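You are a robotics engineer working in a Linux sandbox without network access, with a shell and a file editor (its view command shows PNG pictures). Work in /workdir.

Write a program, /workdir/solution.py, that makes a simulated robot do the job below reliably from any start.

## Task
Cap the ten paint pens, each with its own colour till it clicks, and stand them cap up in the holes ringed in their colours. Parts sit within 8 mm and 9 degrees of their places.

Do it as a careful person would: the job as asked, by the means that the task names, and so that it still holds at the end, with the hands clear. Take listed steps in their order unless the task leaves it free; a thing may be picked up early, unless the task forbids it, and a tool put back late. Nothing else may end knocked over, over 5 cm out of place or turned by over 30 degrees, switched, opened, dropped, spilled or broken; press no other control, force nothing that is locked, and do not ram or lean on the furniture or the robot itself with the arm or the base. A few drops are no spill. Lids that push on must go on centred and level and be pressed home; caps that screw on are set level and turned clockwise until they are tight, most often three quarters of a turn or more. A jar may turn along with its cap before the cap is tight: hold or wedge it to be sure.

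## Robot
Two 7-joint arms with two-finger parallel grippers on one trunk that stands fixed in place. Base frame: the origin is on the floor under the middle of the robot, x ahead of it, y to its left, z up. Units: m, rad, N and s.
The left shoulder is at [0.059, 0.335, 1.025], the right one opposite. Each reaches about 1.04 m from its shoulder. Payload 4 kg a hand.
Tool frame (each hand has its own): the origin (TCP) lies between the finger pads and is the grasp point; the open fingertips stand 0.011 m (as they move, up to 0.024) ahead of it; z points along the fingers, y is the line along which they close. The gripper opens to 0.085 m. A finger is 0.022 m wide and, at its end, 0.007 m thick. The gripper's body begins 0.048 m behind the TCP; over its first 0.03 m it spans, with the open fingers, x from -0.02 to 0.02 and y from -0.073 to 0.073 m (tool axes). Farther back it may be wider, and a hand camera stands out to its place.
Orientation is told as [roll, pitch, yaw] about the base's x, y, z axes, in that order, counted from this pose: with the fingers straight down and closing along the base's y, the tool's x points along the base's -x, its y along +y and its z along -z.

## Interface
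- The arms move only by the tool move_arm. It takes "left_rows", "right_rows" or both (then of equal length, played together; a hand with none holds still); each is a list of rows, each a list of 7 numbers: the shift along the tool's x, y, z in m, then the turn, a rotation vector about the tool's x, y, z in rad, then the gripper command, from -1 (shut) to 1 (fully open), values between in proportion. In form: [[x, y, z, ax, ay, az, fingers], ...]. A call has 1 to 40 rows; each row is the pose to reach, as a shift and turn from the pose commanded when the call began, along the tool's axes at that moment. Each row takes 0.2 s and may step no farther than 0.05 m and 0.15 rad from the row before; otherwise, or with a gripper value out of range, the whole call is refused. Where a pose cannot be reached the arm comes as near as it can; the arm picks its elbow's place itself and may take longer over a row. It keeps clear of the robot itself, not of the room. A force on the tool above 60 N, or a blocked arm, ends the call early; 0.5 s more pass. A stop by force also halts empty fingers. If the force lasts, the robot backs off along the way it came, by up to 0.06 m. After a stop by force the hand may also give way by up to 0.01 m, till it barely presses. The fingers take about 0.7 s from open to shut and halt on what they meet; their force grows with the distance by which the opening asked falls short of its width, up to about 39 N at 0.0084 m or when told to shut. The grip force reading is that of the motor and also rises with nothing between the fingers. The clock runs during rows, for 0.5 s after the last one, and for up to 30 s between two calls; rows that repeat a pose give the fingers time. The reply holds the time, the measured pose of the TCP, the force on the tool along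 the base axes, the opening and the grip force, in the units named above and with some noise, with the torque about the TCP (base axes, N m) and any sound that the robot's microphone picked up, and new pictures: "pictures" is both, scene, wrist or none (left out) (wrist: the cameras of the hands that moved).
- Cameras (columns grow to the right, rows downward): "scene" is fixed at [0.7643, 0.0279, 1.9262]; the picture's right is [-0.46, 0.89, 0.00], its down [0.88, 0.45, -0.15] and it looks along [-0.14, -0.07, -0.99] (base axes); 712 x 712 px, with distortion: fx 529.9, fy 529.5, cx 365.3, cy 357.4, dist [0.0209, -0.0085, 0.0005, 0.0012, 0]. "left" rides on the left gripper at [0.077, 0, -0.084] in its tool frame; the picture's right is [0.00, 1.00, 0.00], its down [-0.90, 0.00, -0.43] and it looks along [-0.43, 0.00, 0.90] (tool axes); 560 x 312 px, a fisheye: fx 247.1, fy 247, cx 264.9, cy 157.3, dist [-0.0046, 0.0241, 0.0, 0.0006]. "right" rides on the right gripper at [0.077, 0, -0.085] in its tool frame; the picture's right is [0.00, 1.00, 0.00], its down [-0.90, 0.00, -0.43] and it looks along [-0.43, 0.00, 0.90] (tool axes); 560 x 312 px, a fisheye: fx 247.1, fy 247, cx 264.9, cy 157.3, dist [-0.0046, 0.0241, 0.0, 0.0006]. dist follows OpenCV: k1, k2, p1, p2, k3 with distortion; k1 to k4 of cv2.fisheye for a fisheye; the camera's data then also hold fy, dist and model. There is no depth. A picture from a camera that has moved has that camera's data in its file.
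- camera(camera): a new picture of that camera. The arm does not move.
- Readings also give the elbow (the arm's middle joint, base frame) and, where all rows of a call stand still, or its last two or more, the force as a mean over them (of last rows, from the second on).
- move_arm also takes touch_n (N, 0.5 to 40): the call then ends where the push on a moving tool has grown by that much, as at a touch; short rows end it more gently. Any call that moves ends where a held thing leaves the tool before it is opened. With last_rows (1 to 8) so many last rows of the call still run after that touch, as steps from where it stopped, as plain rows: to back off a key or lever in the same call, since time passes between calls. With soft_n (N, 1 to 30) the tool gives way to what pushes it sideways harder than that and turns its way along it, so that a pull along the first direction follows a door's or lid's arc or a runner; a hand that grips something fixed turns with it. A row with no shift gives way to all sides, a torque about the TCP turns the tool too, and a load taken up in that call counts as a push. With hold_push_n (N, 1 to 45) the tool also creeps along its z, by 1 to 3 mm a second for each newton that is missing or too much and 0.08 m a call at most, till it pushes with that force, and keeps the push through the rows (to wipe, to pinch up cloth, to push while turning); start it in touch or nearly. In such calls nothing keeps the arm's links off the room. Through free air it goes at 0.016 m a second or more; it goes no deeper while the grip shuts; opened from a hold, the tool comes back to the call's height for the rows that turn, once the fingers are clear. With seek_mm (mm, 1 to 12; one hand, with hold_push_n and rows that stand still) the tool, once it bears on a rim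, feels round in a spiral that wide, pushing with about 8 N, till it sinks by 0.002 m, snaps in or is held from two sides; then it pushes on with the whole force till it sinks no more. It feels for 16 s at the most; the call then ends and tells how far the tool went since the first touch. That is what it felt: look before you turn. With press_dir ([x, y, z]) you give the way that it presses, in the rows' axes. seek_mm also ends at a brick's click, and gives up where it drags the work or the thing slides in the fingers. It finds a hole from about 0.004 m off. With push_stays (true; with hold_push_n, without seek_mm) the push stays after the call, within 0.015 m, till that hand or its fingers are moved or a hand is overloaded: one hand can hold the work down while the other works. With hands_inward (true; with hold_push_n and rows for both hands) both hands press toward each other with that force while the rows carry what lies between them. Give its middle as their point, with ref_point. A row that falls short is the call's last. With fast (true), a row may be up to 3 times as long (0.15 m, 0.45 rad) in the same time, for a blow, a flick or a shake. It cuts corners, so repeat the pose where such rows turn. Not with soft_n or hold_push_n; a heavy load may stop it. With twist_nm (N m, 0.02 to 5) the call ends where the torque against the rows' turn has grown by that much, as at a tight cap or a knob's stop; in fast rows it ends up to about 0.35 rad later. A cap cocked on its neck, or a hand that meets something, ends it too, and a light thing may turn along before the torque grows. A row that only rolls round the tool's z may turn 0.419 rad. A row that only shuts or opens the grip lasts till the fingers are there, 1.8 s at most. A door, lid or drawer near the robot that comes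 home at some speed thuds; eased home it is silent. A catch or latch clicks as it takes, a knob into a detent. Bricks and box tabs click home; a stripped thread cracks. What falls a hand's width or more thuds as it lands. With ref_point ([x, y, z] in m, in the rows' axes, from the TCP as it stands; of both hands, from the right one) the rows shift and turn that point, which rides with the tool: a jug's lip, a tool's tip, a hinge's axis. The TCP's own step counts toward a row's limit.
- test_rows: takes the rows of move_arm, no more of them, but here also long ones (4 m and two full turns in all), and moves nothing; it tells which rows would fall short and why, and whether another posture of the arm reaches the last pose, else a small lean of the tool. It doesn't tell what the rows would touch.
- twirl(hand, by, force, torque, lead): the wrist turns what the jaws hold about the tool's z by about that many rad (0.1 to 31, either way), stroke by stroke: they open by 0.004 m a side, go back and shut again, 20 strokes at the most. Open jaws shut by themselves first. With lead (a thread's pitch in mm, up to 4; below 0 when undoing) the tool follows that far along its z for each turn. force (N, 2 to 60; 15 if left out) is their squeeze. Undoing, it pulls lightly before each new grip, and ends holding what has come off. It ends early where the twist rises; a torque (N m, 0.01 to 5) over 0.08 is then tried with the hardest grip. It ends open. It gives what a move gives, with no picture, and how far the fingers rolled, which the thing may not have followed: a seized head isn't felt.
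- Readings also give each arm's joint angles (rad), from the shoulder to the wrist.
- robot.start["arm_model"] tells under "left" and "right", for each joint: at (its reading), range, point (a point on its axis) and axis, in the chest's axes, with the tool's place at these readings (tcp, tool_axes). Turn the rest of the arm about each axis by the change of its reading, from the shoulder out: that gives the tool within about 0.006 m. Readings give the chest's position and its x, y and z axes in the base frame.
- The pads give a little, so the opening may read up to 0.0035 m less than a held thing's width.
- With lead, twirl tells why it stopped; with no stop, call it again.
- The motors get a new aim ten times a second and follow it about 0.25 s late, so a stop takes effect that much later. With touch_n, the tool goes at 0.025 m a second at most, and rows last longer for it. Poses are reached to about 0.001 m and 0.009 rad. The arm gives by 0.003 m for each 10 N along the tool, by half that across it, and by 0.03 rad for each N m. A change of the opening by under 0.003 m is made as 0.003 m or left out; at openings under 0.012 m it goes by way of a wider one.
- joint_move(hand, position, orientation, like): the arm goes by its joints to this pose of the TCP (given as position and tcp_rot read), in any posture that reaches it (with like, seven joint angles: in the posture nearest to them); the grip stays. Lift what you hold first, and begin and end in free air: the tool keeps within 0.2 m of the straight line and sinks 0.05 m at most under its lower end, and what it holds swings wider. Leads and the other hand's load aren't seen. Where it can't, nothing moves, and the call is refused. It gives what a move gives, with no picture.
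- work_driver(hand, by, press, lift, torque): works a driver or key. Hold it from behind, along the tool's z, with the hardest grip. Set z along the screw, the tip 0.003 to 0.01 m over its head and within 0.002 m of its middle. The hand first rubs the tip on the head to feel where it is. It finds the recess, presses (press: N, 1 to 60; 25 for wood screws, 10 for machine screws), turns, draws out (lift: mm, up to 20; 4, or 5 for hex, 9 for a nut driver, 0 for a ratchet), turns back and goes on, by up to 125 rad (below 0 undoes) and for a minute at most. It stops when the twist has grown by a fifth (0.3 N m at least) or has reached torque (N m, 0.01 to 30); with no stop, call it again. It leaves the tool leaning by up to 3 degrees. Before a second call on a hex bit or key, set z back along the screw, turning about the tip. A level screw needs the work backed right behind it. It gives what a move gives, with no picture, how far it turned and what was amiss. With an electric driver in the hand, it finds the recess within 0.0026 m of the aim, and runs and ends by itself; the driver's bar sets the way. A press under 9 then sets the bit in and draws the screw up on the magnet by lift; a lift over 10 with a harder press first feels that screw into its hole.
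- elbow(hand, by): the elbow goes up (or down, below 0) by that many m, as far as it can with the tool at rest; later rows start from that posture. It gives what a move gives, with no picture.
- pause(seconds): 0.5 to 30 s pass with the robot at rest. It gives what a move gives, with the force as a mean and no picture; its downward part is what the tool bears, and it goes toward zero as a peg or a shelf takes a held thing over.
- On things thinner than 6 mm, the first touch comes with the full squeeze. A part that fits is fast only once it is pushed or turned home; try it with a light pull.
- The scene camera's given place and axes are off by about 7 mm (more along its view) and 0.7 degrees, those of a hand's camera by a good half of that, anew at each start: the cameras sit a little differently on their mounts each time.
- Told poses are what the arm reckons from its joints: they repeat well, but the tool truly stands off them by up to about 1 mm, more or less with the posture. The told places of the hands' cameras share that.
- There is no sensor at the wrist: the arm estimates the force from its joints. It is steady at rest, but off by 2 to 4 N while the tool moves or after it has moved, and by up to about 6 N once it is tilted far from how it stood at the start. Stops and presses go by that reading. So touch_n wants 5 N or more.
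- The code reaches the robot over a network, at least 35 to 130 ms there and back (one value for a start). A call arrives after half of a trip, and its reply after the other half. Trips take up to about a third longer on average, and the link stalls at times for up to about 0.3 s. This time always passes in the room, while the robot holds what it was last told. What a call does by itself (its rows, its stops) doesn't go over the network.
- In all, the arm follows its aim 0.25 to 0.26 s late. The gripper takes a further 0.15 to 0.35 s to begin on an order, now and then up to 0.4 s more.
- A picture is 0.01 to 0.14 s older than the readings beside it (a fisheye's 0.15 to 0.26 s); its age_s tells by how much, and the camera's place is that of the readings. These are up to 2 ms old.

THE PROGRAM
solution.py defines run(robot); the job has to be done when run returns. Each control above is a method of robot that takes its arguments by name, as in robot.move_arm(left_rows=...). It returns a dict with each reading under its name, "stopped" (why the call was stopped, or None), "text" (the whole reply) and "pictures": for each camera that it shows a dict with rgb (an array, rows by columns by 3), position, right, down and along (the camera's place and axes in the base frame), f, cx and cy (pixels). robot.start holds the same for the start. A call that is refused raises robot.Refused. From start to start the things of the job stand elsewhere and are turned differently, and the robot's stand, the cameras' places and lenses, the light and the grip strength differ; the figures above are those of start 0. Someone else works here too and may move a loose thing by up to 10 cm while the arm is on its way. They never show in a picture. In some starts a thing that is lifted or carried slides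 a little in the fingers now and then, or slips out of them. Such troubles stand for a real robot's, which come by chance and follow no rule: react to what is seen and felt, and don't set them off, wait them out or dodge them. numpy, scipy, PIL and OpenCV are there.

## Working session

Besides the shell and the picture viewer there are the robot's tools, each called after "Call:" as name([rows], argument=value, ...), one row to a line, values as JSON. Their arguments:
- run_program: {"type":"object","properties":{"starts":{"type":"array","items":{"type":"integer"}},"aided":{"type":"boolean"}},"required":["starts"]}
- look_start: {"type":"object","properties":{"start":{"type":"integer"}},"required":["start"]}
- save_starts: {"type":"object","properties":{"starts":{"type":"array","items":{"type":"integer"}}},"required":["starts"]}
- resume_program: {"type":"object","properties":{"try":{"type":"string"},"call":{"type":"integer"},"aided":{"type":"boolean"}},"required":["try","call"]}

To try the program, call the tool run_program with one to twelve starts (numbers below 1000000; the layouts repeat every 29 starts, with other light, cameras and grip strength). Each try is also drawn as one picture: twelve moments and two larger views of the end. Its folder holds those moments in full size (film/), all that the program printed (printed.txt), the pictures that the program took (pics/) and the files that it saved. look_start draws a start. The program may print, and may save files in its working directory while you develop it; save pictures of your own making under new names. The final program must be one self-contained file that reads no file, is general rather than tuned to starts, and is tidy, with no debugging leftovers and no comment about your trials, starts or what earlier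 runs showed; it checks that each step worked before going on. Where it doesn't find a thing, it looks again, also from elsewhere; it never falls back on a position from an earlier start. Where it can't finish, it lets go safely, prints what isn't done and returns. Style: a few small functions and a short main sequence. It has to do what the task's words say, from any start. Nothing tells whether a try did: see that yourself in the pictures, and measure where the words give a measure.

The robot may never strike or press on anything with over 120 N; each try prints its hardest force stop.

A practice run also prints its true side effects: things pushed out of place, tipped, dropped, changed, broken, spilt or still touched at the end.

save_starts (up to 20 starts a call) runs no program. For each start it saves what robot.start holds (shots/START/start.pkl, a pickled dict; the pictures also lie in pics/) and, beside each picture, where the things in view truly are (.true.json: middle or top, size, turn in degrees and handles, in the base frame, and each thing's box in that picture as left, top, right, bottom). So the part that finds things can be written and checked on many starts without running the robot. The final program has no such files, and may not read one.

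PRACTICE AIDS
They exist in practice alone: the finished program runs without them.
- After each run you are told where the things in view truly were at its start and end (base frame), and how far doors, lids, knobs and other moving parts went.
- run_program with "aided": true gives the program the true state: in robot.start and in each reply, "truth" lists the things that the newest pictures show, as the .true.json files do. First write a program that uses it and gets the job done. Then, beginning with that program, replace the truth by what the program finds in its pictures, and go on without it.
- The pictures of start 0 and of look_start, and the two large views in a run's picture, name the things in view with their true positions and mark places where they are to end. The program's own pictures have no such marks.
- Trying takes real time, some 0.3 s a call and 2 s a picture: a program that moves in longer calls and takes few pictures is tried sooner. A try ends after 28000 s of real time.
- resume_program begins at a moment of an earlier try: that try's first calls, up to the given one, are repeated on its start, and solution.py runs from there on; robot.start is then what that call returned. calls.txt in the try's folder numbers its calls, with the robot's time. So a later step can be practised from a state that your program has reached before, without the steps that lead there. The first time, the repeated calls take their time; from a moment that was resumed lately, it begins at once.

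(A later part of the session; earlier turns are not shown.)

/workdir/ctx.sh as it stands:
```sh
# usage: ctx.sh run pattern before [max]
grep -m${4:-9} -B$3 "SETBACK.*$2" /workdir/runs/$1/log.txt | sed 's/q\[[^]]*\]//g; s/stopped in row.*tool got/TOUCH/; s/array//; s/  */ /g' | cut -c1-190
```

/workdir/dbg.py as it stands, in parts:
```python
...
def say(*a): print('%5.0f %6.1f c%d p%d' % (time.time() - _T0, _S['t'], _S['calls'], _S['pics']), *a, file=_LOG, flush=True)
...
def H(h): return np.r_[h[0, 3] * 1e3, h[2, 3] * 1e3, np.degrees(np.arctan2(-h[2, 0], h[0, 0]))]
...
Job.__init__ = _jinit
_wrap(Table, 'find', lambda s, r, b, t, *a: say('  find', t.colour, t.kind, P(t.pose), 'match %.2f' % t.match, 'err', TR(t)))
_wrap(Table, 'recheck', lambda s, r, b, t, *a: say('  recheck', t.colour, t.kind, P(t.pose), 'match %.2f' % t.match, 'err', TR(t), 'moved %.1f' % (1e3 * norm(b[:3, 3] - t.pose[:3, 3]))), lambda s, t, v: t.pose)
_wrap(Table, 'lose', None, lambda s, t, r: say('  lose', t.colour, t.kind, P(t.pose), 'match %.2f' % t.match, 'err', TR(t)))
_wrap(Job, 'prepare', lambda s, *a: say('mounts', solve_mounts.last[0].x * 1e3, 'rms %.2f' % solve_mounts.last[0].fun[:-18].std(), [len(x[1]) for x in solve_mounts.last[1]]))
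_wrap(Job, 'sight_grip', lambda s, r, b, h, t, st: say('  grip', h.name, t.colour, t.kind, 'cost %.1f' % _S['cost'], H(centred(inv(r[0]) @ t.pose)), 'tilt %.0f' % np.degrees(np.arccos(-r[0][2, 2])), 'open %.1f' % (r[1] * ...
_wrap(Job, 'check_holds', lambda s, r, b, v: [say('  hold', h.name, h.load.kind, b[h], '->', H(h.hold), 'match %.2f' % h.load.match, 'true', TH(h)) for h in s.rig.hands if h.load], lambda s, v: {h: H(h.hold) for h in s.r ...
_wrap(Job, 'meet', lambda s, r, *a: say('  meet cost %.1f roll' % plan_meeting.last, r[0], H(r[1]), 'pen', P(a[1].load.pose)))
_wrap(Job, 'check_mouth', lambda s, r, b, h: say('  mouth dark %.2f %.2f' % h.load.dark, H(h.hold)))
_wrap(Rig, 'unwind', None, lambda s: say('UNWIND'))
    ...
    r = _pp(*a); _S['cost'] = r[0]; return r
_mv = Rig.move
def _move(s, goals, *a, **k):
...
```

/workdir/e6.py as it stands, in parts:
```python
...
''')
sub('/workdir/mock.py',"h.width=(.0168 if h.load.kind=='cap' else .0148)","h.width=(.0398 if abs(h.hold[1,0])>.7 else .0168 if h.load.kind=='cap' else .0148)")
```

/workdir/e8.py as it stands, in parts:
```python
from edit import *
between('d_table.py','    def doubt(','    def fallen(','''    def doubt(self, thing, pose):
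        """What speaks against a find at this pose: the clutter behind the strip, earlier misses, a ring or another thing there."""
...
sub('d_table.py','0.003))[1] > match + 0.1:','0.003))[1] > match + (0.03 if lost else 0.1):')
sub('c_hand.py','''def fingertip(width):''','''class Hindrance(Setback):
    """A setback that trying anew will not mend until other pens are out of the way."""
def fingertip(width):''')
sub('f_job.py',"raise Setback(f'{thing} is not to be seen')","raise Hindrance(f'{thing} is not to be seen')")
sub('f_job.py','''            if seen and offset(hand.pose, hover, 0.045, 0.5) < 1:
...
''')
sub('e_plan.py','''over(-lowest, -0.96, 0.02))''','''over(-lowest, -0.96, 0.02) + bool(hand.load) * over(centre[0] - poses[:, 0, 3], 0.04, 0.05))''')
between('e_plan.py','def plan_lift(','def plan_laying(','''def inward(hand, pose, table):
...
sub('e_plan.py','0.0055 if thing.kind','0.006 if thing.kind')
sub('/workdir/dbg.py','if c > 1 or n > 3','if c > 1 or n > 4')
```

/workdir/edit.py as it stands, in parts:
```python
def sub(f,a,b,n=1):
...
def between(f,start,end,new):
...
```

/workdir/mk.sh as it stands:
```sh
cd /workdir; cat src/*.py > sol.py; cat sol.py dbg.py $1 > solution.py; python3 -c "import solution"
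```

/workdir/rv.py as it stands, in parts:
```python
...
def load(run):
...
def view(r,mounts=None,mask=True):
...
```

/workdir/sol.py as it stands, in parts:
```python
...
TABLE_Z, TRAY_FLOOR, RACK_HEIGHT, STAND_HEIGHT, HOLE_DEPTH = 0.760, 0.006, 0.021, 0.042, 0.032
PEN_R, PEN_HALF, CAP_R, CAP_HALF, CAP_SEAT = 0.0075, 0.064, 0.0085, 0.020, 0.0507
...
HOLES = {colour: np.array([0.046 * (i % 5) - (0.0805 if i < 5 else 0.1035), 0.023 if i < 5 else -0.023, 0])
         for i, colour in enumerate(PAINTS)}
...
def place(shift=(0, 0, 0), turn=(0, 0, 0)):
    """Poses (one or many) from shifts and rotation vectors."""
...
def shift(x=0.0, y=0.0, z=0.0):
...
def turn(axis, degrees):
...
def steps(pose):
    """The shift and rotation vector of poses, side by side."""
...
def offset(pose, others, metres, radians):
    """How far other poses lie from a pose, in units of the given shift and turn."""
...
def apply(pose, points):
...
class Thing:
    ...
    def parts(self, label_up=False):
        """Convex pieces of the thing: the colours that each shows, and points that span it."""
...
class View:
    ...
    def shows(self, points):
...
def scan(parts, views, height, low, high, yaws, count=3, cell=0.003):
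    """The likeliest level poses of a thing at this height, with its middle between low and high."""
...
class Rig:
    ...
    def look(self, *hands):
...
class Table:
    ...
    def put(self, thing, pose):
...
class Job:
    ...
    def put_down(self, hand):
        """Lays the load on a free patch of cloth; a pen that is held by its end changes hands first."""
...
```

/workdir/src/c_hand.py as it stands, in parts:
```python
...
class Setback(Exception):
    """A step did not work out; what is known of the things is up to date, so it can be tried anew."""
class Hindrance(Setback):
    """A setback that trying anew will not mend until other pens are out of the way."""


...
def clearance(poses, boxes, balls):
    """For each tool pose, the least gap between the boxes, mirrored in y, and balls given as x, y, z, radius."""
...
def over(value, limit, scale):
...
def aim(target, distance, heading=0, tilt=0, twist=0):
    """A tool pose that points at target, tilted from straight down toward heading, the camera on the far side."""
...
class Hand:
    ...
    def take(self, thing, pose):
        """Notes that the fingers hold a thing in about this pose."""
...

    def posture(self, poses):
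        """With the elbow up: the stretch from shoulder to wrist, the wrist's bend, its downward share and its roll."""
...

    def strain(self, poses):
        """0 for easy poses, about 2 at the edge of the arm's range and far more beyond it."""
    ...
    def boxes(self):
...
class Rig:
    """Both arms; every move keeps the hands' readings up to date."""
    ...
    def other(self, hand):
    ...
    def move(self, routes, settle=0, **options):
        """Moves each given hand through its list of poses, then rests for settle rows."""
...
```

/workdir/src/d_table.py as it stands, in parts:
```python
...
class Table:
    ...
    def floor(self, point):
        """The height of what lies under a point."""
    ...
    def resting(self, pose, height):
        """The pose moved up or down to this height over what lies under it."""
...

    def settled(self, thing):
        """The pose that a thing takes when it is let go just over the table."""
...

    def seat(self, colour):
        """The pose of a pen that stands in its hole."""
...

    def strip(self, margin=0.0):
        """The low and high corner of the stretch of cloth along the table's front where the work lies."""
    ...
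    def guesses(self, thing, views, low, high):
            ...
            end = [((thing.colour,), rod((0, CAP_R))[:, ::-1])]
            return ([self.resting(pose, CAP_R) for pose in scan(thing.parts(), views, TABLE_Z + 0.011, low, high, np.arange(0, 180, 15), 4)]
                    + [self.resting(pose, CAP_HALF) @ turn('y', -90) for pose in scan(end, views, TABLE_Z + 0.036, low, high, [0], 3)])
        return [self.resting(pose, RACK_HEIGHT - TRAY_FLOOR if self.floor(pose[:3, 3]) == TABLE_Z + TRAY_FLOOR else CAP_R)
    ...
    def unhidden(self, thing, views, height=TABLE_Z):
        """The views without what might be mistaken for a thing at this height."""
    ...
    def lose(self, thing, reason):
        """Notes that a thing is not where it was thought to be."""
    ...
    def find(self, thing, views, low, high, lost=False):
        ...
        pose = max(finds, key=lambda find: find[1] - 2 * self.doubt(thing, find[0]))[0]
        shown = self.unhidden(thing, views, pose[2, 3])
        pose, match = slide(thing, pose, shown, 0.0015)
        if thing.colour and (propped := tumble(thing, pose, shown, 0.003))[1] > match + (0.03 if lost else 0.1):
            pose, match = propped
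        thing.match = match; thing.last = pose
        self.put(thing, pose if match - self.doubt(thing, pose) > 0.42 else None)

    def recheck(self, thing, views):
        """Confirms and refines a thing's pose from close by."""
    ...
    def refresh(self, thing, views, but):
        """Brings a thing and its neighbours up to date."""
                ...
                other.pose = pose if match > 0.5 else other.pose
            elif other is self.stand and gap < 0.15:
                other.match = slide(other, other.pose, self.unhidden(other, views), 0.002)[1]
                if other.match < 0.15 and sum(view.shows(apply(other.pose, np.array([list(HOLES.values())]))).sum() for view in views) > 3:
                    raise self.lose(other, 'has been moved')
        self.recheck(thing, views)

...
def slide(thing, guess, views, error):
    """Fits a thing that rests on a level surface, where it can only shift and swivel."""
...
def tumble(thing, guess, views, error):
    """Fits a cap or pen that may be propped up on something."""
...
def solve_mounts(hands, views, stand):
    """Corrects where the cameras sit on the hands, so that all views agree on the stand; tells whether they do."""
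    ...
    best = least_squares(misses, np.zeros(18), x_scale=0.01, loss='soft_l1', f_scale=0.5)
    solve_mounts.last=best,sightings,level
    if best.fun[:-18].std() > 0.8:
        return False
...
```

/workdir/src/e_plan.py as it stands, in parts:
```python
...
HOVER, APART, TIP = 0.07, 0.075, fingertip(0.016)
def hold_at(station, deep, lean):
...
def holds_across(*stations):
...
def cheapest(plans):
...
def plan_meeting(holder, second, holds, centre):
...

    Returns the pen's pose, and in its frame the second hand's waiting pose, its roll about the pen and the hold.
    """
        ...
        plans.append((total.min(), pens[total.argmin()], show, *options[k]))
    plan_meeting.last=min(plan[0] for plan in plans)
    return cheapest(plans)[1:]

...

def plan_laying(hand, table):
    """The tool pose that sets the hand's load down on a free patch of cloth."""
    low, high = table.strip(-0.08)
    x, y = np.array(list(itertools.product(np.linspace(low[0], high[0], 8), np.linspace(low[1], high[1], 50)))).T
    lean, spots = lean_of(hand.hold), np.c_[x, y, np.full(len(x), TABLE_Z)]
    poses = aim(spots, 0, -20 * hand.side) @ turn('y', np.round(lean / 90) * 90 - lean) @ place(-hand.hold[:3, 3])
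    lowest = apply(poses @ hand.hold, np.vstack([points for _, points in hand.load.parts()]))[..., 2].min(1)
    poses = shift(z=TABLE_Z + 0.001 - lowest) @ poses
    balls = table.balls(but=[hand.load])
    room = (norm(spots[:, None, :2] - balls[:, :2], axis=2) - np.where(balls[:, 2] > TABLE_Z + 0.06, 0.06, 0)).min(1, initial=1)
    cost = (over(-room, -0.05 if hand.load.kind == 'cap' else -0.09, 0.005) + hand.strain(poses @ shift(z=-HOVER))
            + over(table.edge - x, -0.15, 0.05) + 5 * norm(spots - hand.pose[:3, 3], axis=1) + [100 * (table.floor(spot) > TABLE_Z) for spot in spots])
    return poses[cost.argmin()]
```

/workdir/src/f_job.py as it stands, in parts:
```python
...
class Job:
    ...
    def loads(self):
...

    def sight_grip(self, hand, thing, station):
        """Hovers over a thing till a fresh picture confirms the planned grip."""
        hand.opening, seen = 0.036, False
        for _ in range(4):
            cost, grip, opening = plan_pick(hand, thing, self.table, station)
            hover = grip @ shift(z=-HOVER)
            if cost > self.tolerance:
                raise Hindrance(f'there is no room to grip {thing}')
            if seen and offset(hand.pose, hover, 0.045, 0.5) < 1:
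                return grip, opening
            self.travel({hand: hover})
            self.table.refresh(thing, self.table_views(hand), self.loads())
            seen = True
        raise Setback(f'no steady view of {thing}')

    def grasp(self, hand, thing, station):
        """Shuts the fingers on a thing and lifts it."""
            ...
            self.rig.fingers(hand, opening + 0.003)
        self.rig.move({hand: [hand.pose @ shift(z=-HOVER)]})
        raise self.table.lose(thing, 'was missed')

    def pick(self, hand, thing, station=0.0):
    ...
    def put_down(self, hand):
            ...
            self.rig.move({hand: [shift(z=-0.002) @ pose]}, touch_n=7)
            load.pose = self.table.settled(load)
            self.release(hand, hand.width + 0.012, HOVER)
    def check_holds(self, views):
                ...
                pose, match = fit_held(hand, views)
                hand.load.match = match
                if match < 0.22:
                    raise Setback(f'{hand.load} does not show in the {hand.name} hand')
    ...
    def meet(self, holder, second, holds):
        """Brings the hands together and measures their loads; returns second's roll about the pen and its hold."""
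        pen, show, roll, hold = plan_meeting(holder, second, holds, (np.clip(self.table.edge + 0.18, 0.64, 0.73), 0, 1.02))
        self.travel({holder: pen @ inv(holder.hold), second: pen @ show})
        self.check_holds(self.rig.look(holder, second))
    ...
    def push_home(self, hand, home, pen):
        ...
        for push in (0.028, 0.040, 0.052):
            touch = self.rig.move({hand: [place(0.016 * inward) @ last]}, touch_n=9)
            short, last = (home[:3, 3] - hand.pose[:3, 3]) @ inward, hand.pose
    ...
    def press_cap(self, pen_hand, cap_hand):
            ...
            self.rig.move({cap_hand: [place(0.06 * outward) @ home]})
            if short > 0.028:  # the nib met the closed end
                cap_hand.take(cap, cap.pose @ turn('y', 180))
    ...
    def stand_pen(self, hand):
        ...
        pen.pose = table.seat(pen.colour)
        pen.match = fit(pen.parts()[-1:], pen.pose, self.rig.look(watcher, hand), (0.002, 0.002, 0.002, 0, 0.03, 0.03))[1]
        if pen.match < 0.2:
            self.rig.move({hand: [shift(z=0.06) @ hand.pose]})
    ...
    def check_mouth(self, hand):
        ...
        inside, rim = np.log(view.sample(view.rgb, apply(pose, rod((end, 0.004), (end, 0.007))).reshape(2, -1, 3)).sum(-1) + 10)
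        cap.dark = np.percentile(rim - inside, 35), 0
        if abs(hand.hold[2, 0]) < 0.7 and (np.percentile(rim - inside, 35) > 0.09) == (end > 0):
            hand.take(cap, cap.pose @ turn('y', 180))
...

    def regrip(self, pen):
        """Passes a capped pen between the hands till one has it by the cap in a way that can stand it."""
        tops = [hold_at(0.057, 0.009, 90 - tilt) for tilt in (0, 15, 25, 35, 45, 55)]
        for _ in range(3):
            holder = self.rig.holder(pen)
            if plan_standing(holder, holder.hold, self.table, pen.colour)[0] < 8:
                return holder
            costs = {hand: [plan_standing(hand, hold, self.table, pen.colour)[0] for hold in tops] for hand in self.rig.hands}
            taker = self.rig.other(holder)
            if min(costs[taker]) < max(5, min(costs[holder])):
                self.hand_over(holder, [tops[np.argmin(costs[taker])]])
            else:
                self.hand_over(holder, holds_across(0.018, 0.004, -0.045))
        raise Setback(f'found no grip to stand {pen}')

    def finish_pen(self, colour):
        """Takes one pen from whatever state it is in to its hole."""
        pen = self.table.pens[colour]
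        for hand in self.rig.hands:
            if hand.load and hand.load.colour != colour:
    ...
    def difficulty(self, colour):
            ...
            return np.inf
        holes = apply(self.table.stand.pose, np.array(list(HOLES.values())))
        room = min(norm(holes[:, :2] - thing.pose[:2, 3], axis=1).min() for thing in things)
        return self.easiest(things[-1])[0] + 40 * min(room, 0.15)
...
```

```bash
cd /workdir && sed 's/array//; s/  */ /g; s/q\[[^]]*\]//g; s/stopped in row.*tool got/TOUCH/' runs/016_start47/log.txt | awk '($2>=575 && $2<=730) || ($2>=1191 && $2<1240)' | grep -E "red|touch|mv 1 " | cut -c1-190
```

```text
 1953 575.9 c310 p78 SETBACK the red cap slipped from the right hand
 1953 575.9 c310 p78 FINISH_PEN red
 2014 591.5 c323 p84 find red cap [ 678.4 -308.8 774.5 93.5 0. ] match 0.83 err [-0.6 1.2 0.5]
 2052 620.4 c326 p85 recheck red cap [ 679. -305.4 774.5 92. 0. ] match 0.60 err [0. 4.6 0.5] moved 3.5
 2052 620.4 c326 p85 grip right red cap cost 6.9 [ -4.9 26.2 -178. ] tilt 9 open 20.5
 2057 624.2 c328 p85 mv 1 {'touch_n': 8} l p[660.1 419.8 899.9] w14.8 F[ 0.6 -0.5 -1.2]  r* p[ 683.2 -311.2 801.5] w20.7 F[ 0.9 -0.8 2.7] 
 2059 625.5 c329 p85 mv 1 r* p[ 685.2 -310.6 804.8] w0.0 F[2.3 0. 8. ] 
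 2063 627.4 c330 p85 mv 1 r* p[ 685.1 -310.5 804.8] w23.9 F[0.3 0. 0.3] 
 2064 628.7 c331 p85 lose red cap [ 679. -305.4 774.5 92. 0. ] match 0.60 err [0. 4.6 0.5]
 2064 628.7 c331 p85 SETBACK the red cap was missed
 2064 628.7 c331 p85 FINISH_PEN red
 2114 641.6 c343 p91 find red cap [ 675.6 -308.2 774.5 87.7 0. ] match 0.88 err [-0.4 0.8 0.5]
 2156 669.1 c346 p92 recheck red cap [ 675.9 -308.2 774.5 89.3 0. ] match 0.86 err [-0.1 0.8 0.5] moved 0.4
 2156 669.1 c346 p92 grip right red cap cost 7.4 [ 3.3 26.1 -1.5] tilt 10 open 20.5
 2162 672.7 c348 p92 mv 1 {'touch_n': 8} l p[660.1 420. 899.8] w14.8 F[-0.1 0. -0.6]  r* p[ 680.4 -311.1 801.8] w21.3 F[ 1.2 -0.7 3.4] 
 2166 674.2 c349 p92 mv 1 r* p[ 681.7 -311.6 805.5] w0.0 F[ 1.5 -0.5 7.2] 
 2169 675.9 c350 p92 mv 1 r* p[ 681.6 -311.6 805.4] w23.9 F[ 0.6 0. -0.2] 
 2171 677.1 c351 p92 lose red cap [ 675.9 -308.2 774.5 89.3 0. ] match 0.86 err [-0.1 0.8 0.5]
 2171 677.1 c351 p92 SETBACK the red cap was missed
 2171 677.1 c351 p92 FINISH_PEN red
 2221 689.4 c363 p98 find red cap [ 675. -307.9 774.5 86.5 -0. ] match 0.87 err [-0. 1.1 0.5]
 2264 715.5 c366 p99 recheck red cap [ 675.2 -305. 774.5 86.9 -0. ] match 0.67 err [0.2 4. 0.5] moved 2.9
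 2264 715.5 c366 p99 grip right red cap cost 7.6 [ -1.7 26.2 -178.8] tilt 10 open 20.5
 2271 719.1 c368 p99 mv 1 {'touch_n': 8} l p[658.7 420.4 899.8] w14.8 F[0.1 1.4 0.1]  r* p[ 679.7 -307.8 801.8] w20.7 F[ 1.2 -0.9 4. ] 
 2275 720.6 c369 p99 mv 1 r* p[ 681.3 -307.7 805. ] w0.0 F[ 2.2 -0.7 6.9] 
 2279 722.3 c370 p99 mv 1 r* p[ 681.2 -307.6 805. ] w23.9 F[ 0.1 -0.9 -0.1] 
 2282 723.4 c371 p99 lose red cap [ 675.2 -305. 774.5 86.9 -0. ] match 0.67 err [0.2 4. 0.5]
 2282 723.4 c371 p99 SETBACK the red cap was missed
 3280 1191.1 c650 p166 FINISH_PEN red
 3291 1197.7 c654 p167 recheck red pen [587.7 451.5 768.5 -20.1 -0. ] match 0.68 err [-0.3 1.5 0.5] moved 1.1
 3291 1197.7 c654 p167 grip left red pen cost 0.2 [11.8 16.7 0. ] tilt 0 open 26.5
 3294 1201.3 c656 p167 mv 1 {'touch_n': 8} l* p[576.4 454.8 784.5] w26.4 F[ 0.1 -1. -0.2]  r p[ 660. -420.3 999.9] w25.6 F[ 1.6 -1.1 0.6] 
 3296 1202.8 c657 p167 mv 1 l* p[576.9 454.8 785.4] w14.8 F[ 0.4 -0.7 0.5] 
 3307 1207.5 c661 p168 recheck red cap [ 677.3 -305.9 774.5 83.8 0. ] match 0.98 err [0.3 0.1 0.5] moved 0.9
 3307 1207.5 c661 p168 grip right red cap cost 0.5 [-5.9 16.5 -0. ] tilt 3 open 46.3
 3313 1211.8 c663 p168 mv 1 {'touch_n': 8} l p[660. 419.7 901. ] w14.8 F[-0.4 0. -0.6]  r* p[ 684. -307.2 790.9] w46.4 F[1.4 0.5 2. ] 
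 3316 1213.7 c664 p168 mv 1 r* p[ 684. -307.2 791.2] w40.1 F[1.2 0.5 2.1] 
 3332 1221.9 c669 p168 mv 1 {'touch_n': 7} l p[660.1 420.3 899.3] w14.8 F[-0.1 0.8 -0.9]  r* p[ 705.6 -185.4 785.4] w40.1 F[ 0.8 -1.2 4. ] 
 3334 1223.2 c670 p168 mv 1 r* p[ 705.1 -185.7 784.1] w52.1 F[ 0.8 -0.5 1.9] 
 3345 1229.1 c674 p169 recheck red cap [ 699.7 -188.2 768.5 -69. 0. ] match 0.75 err [-0.3 -1.2 0.5] moved 0.9
 3345 1229.1 c674 p169 grip right red cap cost 0.0 [-0. 18.1 2.2] tilt 3 open 26.5
 3350 1232.7 c676 p169 mv 1 {'touch_n': 8} l p[659.7 420. 899.9] w14.8 F[-0.6 -0.2 -0.2]  r* p[ 699.5 -188.7 786.5] w26.8 F[ 2.2 -0.4 2.6] 
 3352 1234.0 c677 p169 mv 1 r* p[ 699.5 -188.5 786.4] w16.7 F[ 2.2 -0.3 2.7] 
```

```bash
cd /workdir && grep -h SETBACK runs/01[2346]*/log.txt | sed 's/.*SETBACK//; s/the [a-z]* \(cap\|pen\|capped pen\|hand\)/\1/; s/-\?[0-9]\+ mm//; s/(stopped in row [0-9]* ([a-z ]*)://' | cut -c1-90 | sort | uniq -c | sort -rn; cp -r src src_v4; cat edit.py; cat mock.py | head -80
```

```text
   1367  a move was refused: it found no way there; nothing moved
     30  cap did not click; it stopped  short
     26  hand did not get to its goal (out of reach)
     21  no steady view of cap
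     15  cap is not to be seen
     10  cap was missed
     10  cap slipped from the right hand
     10  cap slipped from the left hand
      5  capped pen missed its hole
      4  hand did not get to its goal  the arm was blocked (hand on the other arm); the commanded 
      4  cap was held by the fingertips only and is laid in the open
      2  pen slipped from the left hand
      2  hand cannot reach its goal
      2  capped pen slipped from the left hand
      1  pen slipped from the right hand
      1  hand missed the red capped pen
      1  capped pen slipped from the right hand
def sub(f,a,b,n=1):
    f='/workdir/src/'+f if '/' not in f else f
    s=open(f).read(); assert s.count(a)>=1,(f,a); open(f,'w').write(s.replace(a,b) if n==0 else s.replace(a,b,n))
def between(f,start,end,new):
    f='/workdir/src/'+f if '/' not in f else f
    s=open(f).read(); a=s.index(start); b=s.index(end,a+1) if end else len(s); open(f,'w').write(s[:a]+new+s[b:])
"""Offline stand-in for the robot: only for catching coding errors."""
import sys,os,importlib.util,numpy as np,cv2,util,pickle
from numpy.linalg import inv,norm
sys.path.insert(0,'/workdir'); import solution as S
from solution import place,shift,turn,apply,Thing,Rotation
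class Mock:
    class Refused(Exception): pass
    def __init__(s,n,events=None):
        s.start=st=util.load(n); T=util.truth(n); s.t=0; s.calls=0; s.events=events or {}; s.r=np.random.default_rng(n)
        s.h={h:S.Hand(h,st) for h in('left','right')}; s.cam={}
        for k,h in s.h.items():
            p=st['pictures'][k]; c=place(p['position']); c[:3,:3]=np.c_[p['right'],p['down'],p['along']]; s.cam[k]=inv(h.pose)@c; h.last_joint=h.joints[6]
        s.tab=tb=S.Table(0.5); t=T['pen stand']; tb.stand.pose=place([*t['centre'][:2],.802])@turn('z',t['yaw'])
        for tr,c,sg in zip(tb.trays,('red','blue'),(1,-1)):
            t=T[c+' paint pen']; tr.pose=place([*t['centre'][:2],.76])@turn('z',t['yaw']+90)@shift(.002,.04*sg)
        for k,c in enumerate(S.PAINTS):
            t=T[c+' paint pen']; tb.pens[c].pose=place(t['centre'])@turn('z',t['yaw']+90)
            t=T.get(c+' pen cap')
            if t: tb.caps[c].pose=place(t['centre'])@turn('z',t['yaw']-90)@turn('y',t['tilt']-90)
            else:
                sg=1 if c in('blue','pink','black') else -1
                tb.caps[c].pose=tb.trays[sg<0].pose@shift((k-7)*.05,sg*.21,.008)@turn('z',s.r.uniform(0,360))
    def rods(s): return [*s.tab.pens.values(),*s.tab.caps.values()]
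    def move_arm(s,touch_n=None,**k):
        out={'stopped':None}; s.calls+=1
        for n,h in s.h.items():
            if n+'_rows' not in k: continue
            R=np.array(k[n+'_rows']); assert 1<=len(R)<=40; ps=np.concatenate([np.eye(4)[None],place(R[:,:3],R[:,3:6])]); d=S.steps(inv(ps[:-1])@ps[1:])
            assert norm(d[:,:3],axis=1).max()<=.05 and norm(d[:,3:],axis=1).max()<=.15 and abs(R[:,6]).max()<=1,d
            o=h.pose; want=(R[-1,6]+1)*.0425
            if want>.016: 
                if h.load and not s.h['left' if n=='right' else 'right'].load is h.load: s.rest(h.load)
                h.load=None
            for p in ps[1:]:
                h.pose=o@p; r=h.posture(h.pose); h.last_joint+=(r[3]-h.last_joint+np.pi)%(2*np.pi)-np.pi
                if abs(h.last_joint)>3.3 or r[0]>.735: S.say('MOCK range',n,r,h.last_joint)
                if h.load: h.load.pose=h.pose@h.hold
                oth=s.h['left' if n=='right' else 'right']
                if h.load and h.load.kind=='cap' and oth.load and oth.load.kind=='pen':
                    e=inv(oth.load.pose)@h.load.pose
                    if norm(e[1:3,3])<.008 and 0<e[0,3]<.084:
                        if e[0,0]<0 or norm(e[1:3,3])>.003: out['stopped']='touch'; break
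                        if e[0,3]<.052: out['heard']='snap'; pen=oth.load; pen.kind='capped pen'; del s.tab.caps[pen.colour]; h.load=pen; h.hold=inv(h.pose)@pen.pose; break
            if want<.01 and not h.load:
                for t in s.rods():
                    b=apply(inv(h.pose),t.balls()[:,:3])
                    if ((abs(b[:,0])<.012)&(abs(b[:,1])<h.width/2)&(b[:,2]<.028)&(b[:,2]>-.014)).any(): h.load=t; h.hold=S.centred(inv(h.pose)@t.pose); t.pose=h.pose@h.hold; break
            h.width=(.0398 if abs(h.hold[1,0])>.7 else .0168 if h.load.kind=='cap' else .0148) if h.load else want
        s.t+=1
        if s.calls in s.events: s.events[s.calls](s)
        for n,h in s.h.items():
            out.update({n+'_position':h.pose[:3,3],n+'_tcp_rot':Rotation.from_matrix((h.pose@turn('y',180))[:3,:3]).as_euler('xyz'),n+'_grip_width':h.width,n+'_elbow':h.shoulder+(0,0,.4),n+'_joint angles':[1]*6+[h.last_joint],n+'_contact_force':[0,0,0]})
        return {**out,'time':s.t}
    def test_rows(s,**k): return {'text':'every row is in reach'}
    def elbow(s,hand,by): return s.move_arm()
    def rest(s,t):
        if t.kind=='capped pen' and norm((s.tab.seat(t.colour)-t.pose)[:2,3])<.004: t.pose=s.tab.seat(t.colour); S.say('MOCK stood',t.colour); return
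        p=t.pose[:3,3].copy(); S.say('MOCK rest',t.colour,t.kind,p*1e3); p[2]=s.tab.floor(p)+.008; t.pose=place(p)@turn('z',np.degrees(np.arctan2(t.pose[1,0],t.pose[0,0])))
    def camera(s,camera):
        h=s.h[camera]; c=h.pose@s.cam[camera]; p=dict(s.start['pictures'][camera],position=c[:3,3],right=c[:3,0],down=c[:3,1],along=c[:3,2])
        v=S.View.__new__(S.View); v.picture=p; v.told=c; v.hand=h
        im=np.zeros((312*2,560*2,3),np.uint8); im[:]=S.GROUNDS['cloth']; L={**S.PAINTS,**S.GROUNDS}; tb=s.tab
        D=[(9,L['wood'],t.pieces()[0]) for t in tb.trays]+[(8,L['wood'],tb.stand.pieces()[0])]+[(7,L[l[0]],apply(tb.stand.pose,q)) for l,q in tb.stand.parts()]
        for t in s.rods():
            for (l,_),q in zip(t.parts(),t.pieces()): D.append((norm(q.mean(0)-c[:3,3]),L[l[0]],q))
            if t.kind=='cap' and (inv(t.pose)@c[:,3])[0]<-.02: D.append((D[-1][0]-1e-6,np.multiply(L[t.colour],.3),apply(t.pose,S.rod((-.02,.0066)))))
        for g in s.h.values(): D+=[(norm(q.mean(0)-c[:3,3]),(35,33,30),q.mean(0)+(q-q.mean(0))*.9) for q in g.pieces()]
        for _,col,q in sorted(D,key=lambda d:-d[0]):
            if apply(inv(c),q)[:,2].min()>.005:
                e=S.outline(q,c[:3,3],.001)[0]; cv2.fillPoly(im,[np.round((v.pixels(e)*2+.5)*8).astype(np.int32)],tuple(map(float,col)),cv2.LINE_8,3)
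        p['rgb']=((cv2.resize(im,(560,312),interpolation=cv2.INTER_AREA)+s.r.normal(0,2,(312,560,3)))/h.gain).clip(0,255).astype(np.uint8)
        tr=[dict(name=t.colour+(' pen cap' if t.kind=='cap' else ' paint pen'),centre=t.pose[:3,3].copy(),yaw=0,tilt=0) for t in s.rods()]
        return {'pictures':{camera:p},'truth':tr}
if __name__=='__main__': S.run(Mock(int(sys.argv[1])))
```

```bash
cd /workdir && cat > jumps.py <<'E'
import glob,pickle,numpy as np,sys
for d in sorted(glob.glob('runs/%s*'%sys.argv[1])):
    try: L=pickle.load(open(d+'/pics.pkl','rb'))
    except Exception: continue
    last={}; touched=set()
    for i,r in enumerate(L):
        if not isinstance(r,dict) or 'hands' not in r: break
        for h in r['hands']:
            if h['load']: touched.add(h['load'][1]+(' pen cap' if h['load'][0]=='cap' else ' paint pen'))
        for t in r['truth'] or []:
            c=np.array(t.get('centre',t.get('top')))
            if t['name'] in last and t['name'] not in touched and np.linalg.norm(c-last[t['name']])>.012 and c[2]<.83: print(d,i+1,r['tag'],t['name'],((c-last[t['name']])*1e3).round())
            last[t['name']]=c
E
python3 jumps.py 01
```

```text
runs/011_start1 74 sight_grip green pen cap [-154.  130.    0.]
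runs/011_start1 108 sight_grip orange pen cap [  51. -123.    0.]
runs/013_start0 86 survey green pen cap [ 55. -16.   3.]
runs/013_start8 38 survey teal pen cap [ 5. 80.  0.]
runs/013_start8 45 sight_grip teal pen cap [28. 41.  0.]
runs/013_start8 51 sight_grip orange pen cap [ -55. -222.    0.]
runs/014_start12 160 sight_grip orange pen cap [ -26. -159.    0.]
runs/014_start16 59 sight_grip red pen cap [  51. -159.    0.]
runs/014_start16 71 sight_grip green pen cap [-87. -51.   0.]
runs/014_start17 65 sight_grip red pen cap [-17. -38.   0.]
runs/014_start17 100 sight_grip green pen cap [ -23. -121.   -6.]
runs/014_start2 15 sight_grip green pen cap [-78. -53.   0.]
runs/014_start2 86 sight_grip yellow pen cap [-91. 181.   0.]
runs/014_start2 113 sight_grip red pen cap [ 37. 168.   0.]
runs/014_start21 15 sight_grip green pen cap [ 48. -85.   0.]
runs/014_start21 87 sight_grip yellow pen cap [-61. 164.   0.]
runs/014_start21 123 sight_grip red pen cap [ -43. -201.    0.]
runs/014_start3 86 sight_grip red pen cap [  48. -108.    0.]
runs/014_start8 27 sight_grip orange pen cap [ -75. -155.    0.]
runs/014_start8 83 sight_grip teal pen cap [ 35. 121.   0.]
runs/015_start0 14 sight_grip red pen cap [ 59. 241.   6.]
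runs/015_start0 15 sight_grip orange pen cap [ 91. 437.   3.]
runs/015_start0 16 sight_grip yellow pen cap [ 107. -122.   12.]
runs/015_start0 18 sight_grip teal pen cap [   1. -324.    0.]
runs/015_start0 19 sight_grip green paint pen [-13. -59. -14.]
runs/015_start0 22 sight_grip purple paint pen [ -18. -142.   -1.]
runs/015_start1 14 sight_grip red pen cap [-93. 383.  42.]
runs/015_start1 15 sight_grip orange pen cap [-9. 66.  0.]
runs/015_start1 16 sight_grip yellow pen cap [125.   6.  17.]
runs/015_start1 18 sight_grip teal pen cap [-14. -18.   0.]
runs/015_start1 22 sight_grip purple paint pen [ 19. 149. -13.]
runs/015_start12 14 sight_grip red pen cap [105. 370.   0.]
runs/015_start12 16 sight_grip yellow pen cap [  9. -63.   6.]
runs/015_start12 18 sight_grip teal pen cap [  42. -499.  -11.]
runs/015_start12 19 sight_grip green paint pen [  2. -81. -13.]
runs/015_start12 22 sight_grip purple paint pen [ 12. -36.  15.]
runs/015_start12 25 survey purple paint pen [  2.  20. -11.]
runs/015_start12 25 survey black paint pen [ 67. 111.  -6.]
runs/015_start12 25 survey yellow pen cap [-20.   6.   0.]
runs/015_start2 17 sight_grip red pen cap [ -5.  19. -58.]
runs/015_start3 16 sight_grip yellow pen cap [  53. -171.    0.]
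runs/015_start3 18 sight_grip teal pen cap [  63. -166.   28.]
runs/015_start4 14 sight_grip red pen cap [-249.  137. -760.]
runs/015_start4 15 sight_grip orange pen cap [-71. 349.   0.]
runs/015_start4 16 sight_grip yellow pen cap [  -9. -313.   -6.]
runs/015_start4 17 sight_grip green pen cap [-36. 276.  -6.]
runs/015_start4 18 sight_grip teal pen cap [  54. -368.  -18.]
runs/015_start4 19 sight_grip green paint pen [ -56. -170.  -14.]
runs/015_start4 20 sight_grip teal paint pen [-59.  78.  15.]
runs/015_start4 21 sight_grip teal paint pen [ 24.  88. -29.]
runs/015_start4 21 sight_grip blue paint pen [ 54. 122. -13.]
runs/015_start4 22 sight_grip purple paint pen [  22. -208.  -13.]
runs/015_start4 23 sight_grip pink paint pen [  -9. -175.   -7.]
runs/015_start4 24 sight_grip brown paint pen [-154. -273.  -14.]
runs/015_start4 25 survey black paint pen [56. -7.  4.]
runs/015_start5 14 sight_grip red pen cap [-53.  94.   4.]
runs/015_start5 15 sight_grip orange pen cap [ 29. 213.  -6.]
runs/015_start5 16 sight_grip yellow pen cap [ 24. -15.  -3.]
runs/015_start5 20 sight_grip teal pen cap [-32.  52.   3.]
runs/015_start5 21 sight_grip green paint pen [-177. -144. -773.]
runs/015_start5 24 sight_grip purple paint pen [-34.  -5.  15.]
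runs/015_start5 24 sight_grip yellow pen cap [ 3.  8. -9.]
runs/015_start5 27 survey black paint pen [  7. -86. -13.]
runs/015_start6 14 sight_grip red pen cap [-98. 190.  -8.]
runs/015_start6 15 sight_grip orange pen cap [ -4. 262.  36.]
runs/015_start6 16 sight_grip yellow pen cap [ 85. -19.   0.]
runs/015_start6 17 sight_grip green pen cap [-231.  282. -760.]
runs/015_start6 19 sight_grip green paint pen [ -58. -477.   -8.]
runs/015_start6 20 sight_grip teal paint pen [-67. 174. -10.]
runs/015_start6 21 sight_grip blue paint pen [ -50.   71. -773.]
runs/015_start6 24 sight_grip brown paint pen [-10.   2.  -7.]
runs/015_start6 25 survey black paint pen [  54. -476.    1.]
runs/015_start7 14 sight_grip red pen cap [ 99. -11.  28.]
runs/015_start7 15 sight_grip orange pen cap [-63. 447.  42.]
runs/015_start7 16 sight_grip yellow pen cap [45. 84. -7.]
runs/015_start7 21 sight_grip red pen cap [-20.  -7. -12.]
runs/015_start8 14 sight_grip red pen cap [ 49.   6. -12.]
runs/015_start8 16 sight_grip yellow pen cap [   7. -169.    0.]
runs/016_start30 15 sight_grip green pen cap [ -26. -245.    0.]
runs/016_start30 43 survey red pen cap [ -8. -16.   0.]
runs/016_start30 73 sight_grip orange pen cap [ 161. -124.    0.]
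runs/016_start30 137 sight_grip teal pen cap [16. 78. -6.]
runs/016_start36 15 sight_grip green pen cap [ 119. -162.    0.]
runs/016_start36 120 sight_grip teal pen cap [  45. -205.    0.]
runs/016_start39 105 sight_grip orange pen cap [ -92. -136.   -6.]
runs/016_start39 117 sight_grip red pen cap [  64. -165.    0.]
runs/016_start42 116 sight_grip yellow pen cap [  50. -340.    0.]
runs/016_start42 141 sight_grip red pen cap [  89. -123.   -6.]
runs/016_start51 58 sight_grip green pen cap [123. 152.   0.]
runs/016_start51 78 sight_grip red pen cap [28. 56.  0.]
runs/016_start51 129 sight_grip yellow pen cap [ 21. 120.  -6.]
runs/016_start57 20 survey orange pen cap [-21.  -2.   0.]
runs/016_start57 31 survey yellow pen cap [-13.  -2.   0.]
runs/016_start57 129 sight_grip orange pen cap [   7. -117.   -6.]
runs/016_start57 143 sight_grip yellow pen cap [ 44. 113.  -6.]
```

```bash
cd /workdir && cat > ch1.py <<'E'
from edit import *
between('d_table.py','    def settled(self','    def seat(', '''    def settled(self, pose, upright=False):
        """The nearest pose in which a rod lies on what is under it, or a cap stands there."""
        level = place(pose[:3, 3]) @ turn('z', np.degrees(np.arctan2(pose[1, 0], pose[0, 0])))
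        return self.resting(level, CAP_HALF) @ turn('y', -90) if upright else self.resting(level, CAP_R)

''')
sub('d_table.py','''            return ([self.resting(pose, CAP_R) for pose in scan(thing.parts(), views, TABLE_Z + 0.011, low, high, np.arange(0, 180, 15), 4)]
                    + [self.resting(pose, CAP_HALF) @ turn('y', -90) for pose in scan(end, views, TABLE_Z + 0.036, low, high, [0], 3)])''',
'''            lying = scan(thing.parts(), views, TABLE_Z + 0.011, low, high, np.arange(0, 180, 15), 4)
            standing = scan(end, views, TABLE_Z + 0.036, low, high, [0], 3)
            return [self.settled(pose) for pose in lying] + [self.settled(pose, upright=True) for pose in standing]''')
sub('d_table.py','''        shown = self.unhidden(thing, views, pose[2, 3])
        pose, match = slide(thing, pose, shown, 0.0015)
        if thing.colour and (propped := tumble(thing, pose, shown, 0.003))[1] > match + (0.03 if lost else 0.1):
            pose, match = propped
''','''        shown, upright = self.unhidden(thing, views, pose[2, 3]), abs(pose[2, 0]) > 0.85
        pose, match = slide(thing, self.settled(pose, upright) if upright else pose, shown, 0.0015)
        if thing.colour and not upright and (propped := tumble(thing, pose, shown, 0.003))[1] > match + (0.03 if lost else 0.1):
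            pose, match = propped
''')
sub('f_job.py','self.table.settled(load)','self.table.settled(load.pose)')
between('e_plan.py','def plan_laying',None,'''def plan_laying(hand, table):
    """The tool pose that sets the hand's load down on a free patch of cloth, as flat as the hand can tilt it."""
    low, high = table.strip(-0.08)
    x, y = np.array(list(itertools.product(np.linspace(low[0], high[0], 8), np.linspace(low[1], high[1], 50)))).T
    spots, balls = np.c_[x, y, np.full(len(x), TABLE_Z)], table.balls(but=[hand.load])
    tilt = min(range(-30, 46), key=lambda tilt: abs((turn('y', tilt) @ hand.hold)[2, 0]) + 0.001 * abs(tilt))
    poses = aim(spots, 0, -20 * hand.side, tilt) @ place(-hand.hold[:3, 3])
    lowest = apply(poses @ hand.hold, np.vstack([points for _, points in hand.load.parts()]))[..., 2].min(1)
    poses = shift(z=TABLE_Z + 0.001 - lowest) @ poses
    room = (norm(spots[:, None, :2] - balls[:, :2], axis=2) - np.where(balls[:, 2] > TABLE_Z + 0.06, 0.06, 0)).min(1, initial=1)
    cost = (over(-room, -0.05 if hand.load.kind == 'cap' else -0.09, 0.005) + over(-clearance(poses, hand.boxes(), balls), -0.015, 0.003)
            + hand.strain(poses @ shift(z=-HOVER)) + over(table.edge - x, -0.15, 0.05) + 5 * norm(spots - hand.pose[:3, 3], axis=1)
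            + [100 * (table.floor(spot) > TABLE_Z) for spot in spots])
    return poses[cost.argmin()]
''')
sub('e_plan.py',"""    Returns the pen's pose, and in its frame the second hand's waiting pose, its roll about the pen and the hold.""",
"""    Returns the cost, the pen's pose, and in its frame the second hand's waiting pose, its roll about the pen and the hold.""")
sub('e_plan.py',"""    plan_meeting.last=min(plan[0] for plan in plans)
    return cheapest(plans)[1:]""","""    return cheapest(plans)""")
sub('f_job.py',"""        pen, show, roll, hold = plan_meeting(holder, second, holds, (np.clip(self.table.edge + 0.18, 0.64, 0.73), 0, 1.02))
""","""        cost, pen, show, roll, hold = plan_meeting(holder, second, holds, (np.clip(self.table.edge + 0.18, 0.64, 0.73), 0, 1.02))
        if cost > 40:
            raise Hindrance(f'the hands cannot meet at {holder.load} with these grips')
""")
sub('c_hand.py','''"""A setback that trying anew will not mend until other pens are out of the way."""''','''"""A setback that trying anew will not mend: the loads have to be laid down, and other pens go first."""''')
between('f_job.py','    def sight_grip','    def grasp','''    def sight_grip(self, hand, thing, station):
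        """Hovers over a thing and plans the grip anew from a fresh picture; returns the grip and its opening."""
        hand.opening = 0.036
        for looks in range(3):
            cost, grip, opening = plan_pick(hand, thing, self.table, station)
            hover = grip @ shift(z=-HOVER)
            if cost > self.tolerance:
                raise Hindrance(f'there is no room to grip {thing}')
            if looks and offset(hand.pose, hover, 0.045, 0.5) < 1:
                break
            self.travel({hand: hover})
            if looks < 2:
                self.table.refresh(thing, self.table_views(hand), self.loads())
        return grip, opening

''')
sub('f_job.py',"""        self.rig.move({hand: [hand.pose @ shift(z=-HOVER)]})
        raise self.table.lose""","""        self.rig.move({hand: [hand.pose @ shift(z=-HOVER)]})
        hand.shunned.append(hand.pose)
        raise self.table.lose""")
sub('f_job.py',"place(0.016 * inward) @ last","place(0.022 * inward) @ last")
sub('f_job.py',"short > 0.028","short > 0.025")
sub('f_job.py',"if abs(hand.hold[2, 0]) < 0.7 and (np.percentile","if (np.percentile")
between('f_job.py','    def regrip','    def finish_pen','''    def regrip(self, pen):
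        """Passes a capped pen between the hands till one has it by the cap in a way that can stand it."""
        tops = [hold_at(0.057, 0.009, 90 - tilt) for tilt in (0, 15, 25, 35, 45, 55)]
        for _ in range(4):
            holder = self.rig.holder(pen)
            taker = self.rig.other(holder)
            if holder.station() > 0.04:
                if holder.width < 0.01565:  # the thinner barrel is between the fingers, so the cap is at the other end
                    holder.take(pen, pen.pose @ shift(x=CAP_SEAT + CAP_HALF - PEN_HALF) @ turn('y', 180))
                elif plan_standing(holder, holder.hold, self.table, pen.colour)[0] < 8:
                    return holder
            costs = {hand: [plan_standing(hand, hold, self.table, pen.colour)[0] for hold in tops] for hand in self.rig.hands}
            if min(costs[taker]) < max(5, min(costs[holder])):
                self.hand_over(holder, [tops[np.argmin(costs[taker])]])
            else:
                self.hand_over(holder, holds_across(0.018, 0.004, -0.045))
        raise Setback(f'found no grip to stand {pen}')

''')
sub('c_hand.py','''    def posture(self''','''    def station(self):
        """Where along its load the fingers hold it."""
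        return (inv(self.hold) @ shift(z=TIP - 0.009))[0, 3]

    def posture(self''')
sub('/workdir/dbg.py',"""% plan_meeting.last, r[0]""","""% _S['meet'], r[0]""")
sub('/workdir/dbg.py',"_mv = Rig.move","""_pm = plan_meeting
def plan_meeting(*a):
    r = _pm(*a); _S['meet'] = r[0]; return r
_mv = Rig.move""")
E
python3 ch1.py && bash mk.sh && grep -h "meet cost" runs/01[346]*/log.txt | awk '{print int($7/2)*2}' | sort -n | uniq -c | tr '\n' ';'; grep -n "hand.width - 2\|stood match" dbg.py src/*.py | cut -c1-120; grep -h "stood match" runs/01[346]*/log.txt | awk '{print int($7*10)/10}' | sort -n | uniq -c | tr '\n' ';'
```

```text
    429 0;     21 2;      6 4;      8 6;      6 8;      4 10;      2 12;      1 14;      1 22;      1 144;      1 184;      1 190;      1 212;      1 228;      1 234;      1 242;      1 246;      1 254;      1 272;      2 276;      1 278;      1 280;      1 286;      1 304;      1 338;dbg.py:86:_wrap(Job, 'stand_pen', lambda s, r, b, h: say('  stood match %.2f' % s.table.pens[s.table.stood[-1]].match, T
src/f_job.py:106:            if -0.0012 < hand.width - 2 * (CAP_R if thing.kind == 'cap' else PEN_R) < 0.004:
      1 0.4;     17 0.5;     91 0.6;     55 0.7;     31 0.8;      5 0.9;
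```

```bash
cd /workdir && cat > ch2.py <<'E'
from edit import *
sub('d_table.py',"        thing.match = match; thing.last = pose\n","")
sub('d_table.py',"        thing.match = match\n","")
sub('d_table.py',"    solve_mounts.last=best,sightings,level\n","")
between('d_table.py',"            elif other is self.stand and gap < 0.15:","        self.recheck(thing, views)",'''            elif other is self.stand and gap < 0.15:
                holes_in_view = sum(view.shows(self.holes()[None]).sum() for view in views)
                if holes_in_view > 3 and slide(other, other.pose, self.unhidden(other, views), 0.002)[1] < 0.15:
                    raise self.lose(other, 'has been moved')
''')
sub('d_table.py','''    def seat(self''','''    def holes(self):
        return apply(self.stand.pose, np.array(list(HOLES.values())))

    def seat(self''')
sub('f_job.py',"""        holes = apply(self.table.stand.pose, np.array(list(HOLES.values())))
        room = min(norm(holes[:, :2]""","""        room = min(norm(self.table.holes()[:, :2]""")
sub('f_job.py',"                hand.load.match = match\n","")
sub('f_job.py',"        cap.dark = np.percentile(rim - inside, 35), 0\n","")
sub('f_job.py',"""        pen.match = fit(pen.parts()[-1:], pen.pose, self.rig.look(watcher, hand), (0.002, 0.002, 0.002, 0, 0.03, 0.03))[1]
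        if pen.match < 0.2:""","""        if fit(pen.parts()[-1:], pen.pose, self.rig.look(watcher, hand), (0.002, 0.002, 0.002, 0, 0.03, 0.03))[1] < 0.2:""")
D='/workdir/dbg.py'
sub(D,"'match %.2f' % t.match","'match %.2f' % _S['match']",0)
sub(D,"'match %.2f' % h.load.match","'match %.2f' % _S[h.name]")
sub(D,"""say('mounts', solve_mounts.last[0].x * 1e3, 'rms %.2f' % solve_mounts.last[0].fun[:-18].std(), [len(x[1]) for x in solve_mounts.last[1]])""","say('mounts', [steps(h.mount) * 1e3 for h in s.rig.hands])")
sub(D,"say('  mouth dark %.2f %.2f' % h.load.dark, H(h.hold))","say('  mouth', H(h.hold))")
sub(D,"s.table.pens[s.table.stood[-1]].match","_S['fit']")
sub(D,"_mv = Rig.move","""_fit, _slide, _held = fit, slide, fit_held
def fit(*a, **k):
    r = _fit(*a, **k); _S['fit'] = r[1]; return r
def slide(*a, **k):
    r = _slide(*a, **k); _S['match'] = r[1]; return r
def fit_held(h, v):
    r = _held(h, v); _S[h.name] = r[1]; return r
_mv = Rig.move""")
sub('/workdir/mock.py',".0168 if h.load.kind=='cap' else",".0168 if h.load.kind=='cap' or (h.load.kind=='capped pen' and h.station()>.031) else")
E
python3 ch2.py && bash mk.sh && (time OMP_NUM_THREADS=1 python3 mock.py 3) && grep -c . log.txt && grep -E "SETBACK|MOCK|Error" log.txt | head -30; awk 'length>135 {print FILENAME": "FNR": "length}' src/*.py
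```

```text
All ten pens are capped and stand in their holes.
523
   42   31.0 c63 p21 MOCK stood purple
   47   57.0 c105 p32 MOCK stood brown
   51   83.0 c147 p43 MOCK stood green
   56  109.0 c189 p54 MOCK stood pink
   60  135.0 c231 p65 MOCK stood blue
   65  161.0 c273 p76 MOCK stood black
   69  187.0 c315 p87 MOCK stood orange
   73  213.0 c357 p98 MOCK stood yellow
   75  228.0 c379 p102 MOCK rest red cap [ 596.1 -473.9  767. ]
   78  249.0 c412 p110 MOCK stood red
   81  275.0 c454 p121 MOCK stood teal
src/a_geo.py: 113: 140
src/b_see.py: 164: 142
src/e_plan.py: 70: 138
src/e_plan.py: 76: 145
src/e_plan.py: 196: 137
src/f_job.py: 19: 137
src/f_job.py: 41: 136
src/f_job.py: 54: 138
real	1m21.967s
user	1m21.242s
sys	0m0.724s
```

```bash
cd /workdir && cat > probe5.py <<'E'

import os
_MODE = int(os.getcwd().split('start')[-1]) % 2 if 'start' in os.getcwd() else int(os.environ.get('MODE', 0))
_Q = np.random.default_rng()
if _MODE == 0:
    _done = {}
    _cm = Job.check_mouth
    def _check(s, h):
        _cm(s, h)
        if h.hold[2, 0] < -0.9 and _done.setdefault('mouth', 0) < 2:
            _done['mouth'] += 1; say('INJECT mouth flip'); h.take(h.load, h.load.pose @ turn('y', 180))
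    Job.check_mouth = _check
    _rg = Job.regrip
    def _regrip(s, pen):
        if len(s.table.stood) in (1, 6) and pen.colour not in _done:
            _done[pen.colour] = 1; s.put_down(s.rig.holder(pen)); say('INJECT reversed pen')
            pen.pose = pen.pose @ shift(x=0.0067) @ turn('z', 180); raise Setback('laid')
        return _rg(s, pen)
    Job.regrip = _regrip
    _sg = Job.sight_grip
    def _sight(s, h, t, st):
        if _Q.random() < 0.15 and _done.setdefault('moved', 0) < 4:
            _done['moved'] += 1; a = _Q.uniform(0, 6.28); d = _Q.uniform(0.01, 0.1) * np.array([np.cos(a), np.sin(a), 0])
            t.pose = place(d + t.pose[:3, 3]) @ turn('z', _Q.uniform(-30, 30)) @ place(-t.pose[:3, 3]) @ t.pose; say('INJECT moved', t, d * 1e3)
        return _sg(s, h, t, st)
    Job.sight_grip = _sight
    _sp = Job.stand_pen
    def _stand(s, h):
        if len(s.table.stood) in (0, 4) and ('stand', len(s.table.stood)) not in _done:
            _done['stand', len(s.table.stood)] = 1; t = s.table.stand; a = _Q.uniform(0, 6.28); d = _Q.uniform(0.02, 0.1) * np.array([np.cos(a), np.sin(a), 0])
            s.table.put(t, place(d) @ t.pose @ turn('z', _Q.uniform(-15, 15))); say('INJECT moved stand', d * 1e3)
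        return _sp(s, h)
    Job.stand_pen = _stand
else:
E
sed 's/^/    /' probe4.py >> probe5.py; bash mk.sh probe5.py && (time MODE=0 OMP_NUM_THREADS=1 python3 mock.py 2) | tail -30; grep -E "SETBACK|MOCK|Error|INJECT" log.txt | head -50
```

```text
Setback: the green pen is not where it was
Setback: the stand is not where it was
43, in seat
    return self.stand.pose @ place(HOLES[colour]) @ shift(z=PEN_HALF - HOLE_DEPTH) @ turn('y', -90)
           ~~~~~~~~~~~~~~~~^~~~~~~~~~~~~~~~~~~~~~
ValueError: matmul: Input operand 0 does not have enough dimensions (has 0, gufunc core with signature (n?,k),(k,m?)->(n?,m?) requires 1)

   37    7.0 c25 p12 INJECT moved the green pen [-68.  -18.3   0. ]
   38    8.0 c28 p13 SETBACK the green pen is not where it was
   70   24.0 c58 p21 MOCK rest green cap [ 667.4 -540.1  766.9]
   72   42.0 c85 p27 INJECT moved stand [ 18.6 -37.5   0. ]
   74   43.0 c89 p29 SETBACK the stand is not where it was
ValueError: matmul: Input operand 0 does not have enough dimensions (has 0, gufunc core with signature (n?,k),(k,m?)->(n?,m?) requires 1)
real	1m13.938s
user	1m13.010s
sys	0m0.912s
```

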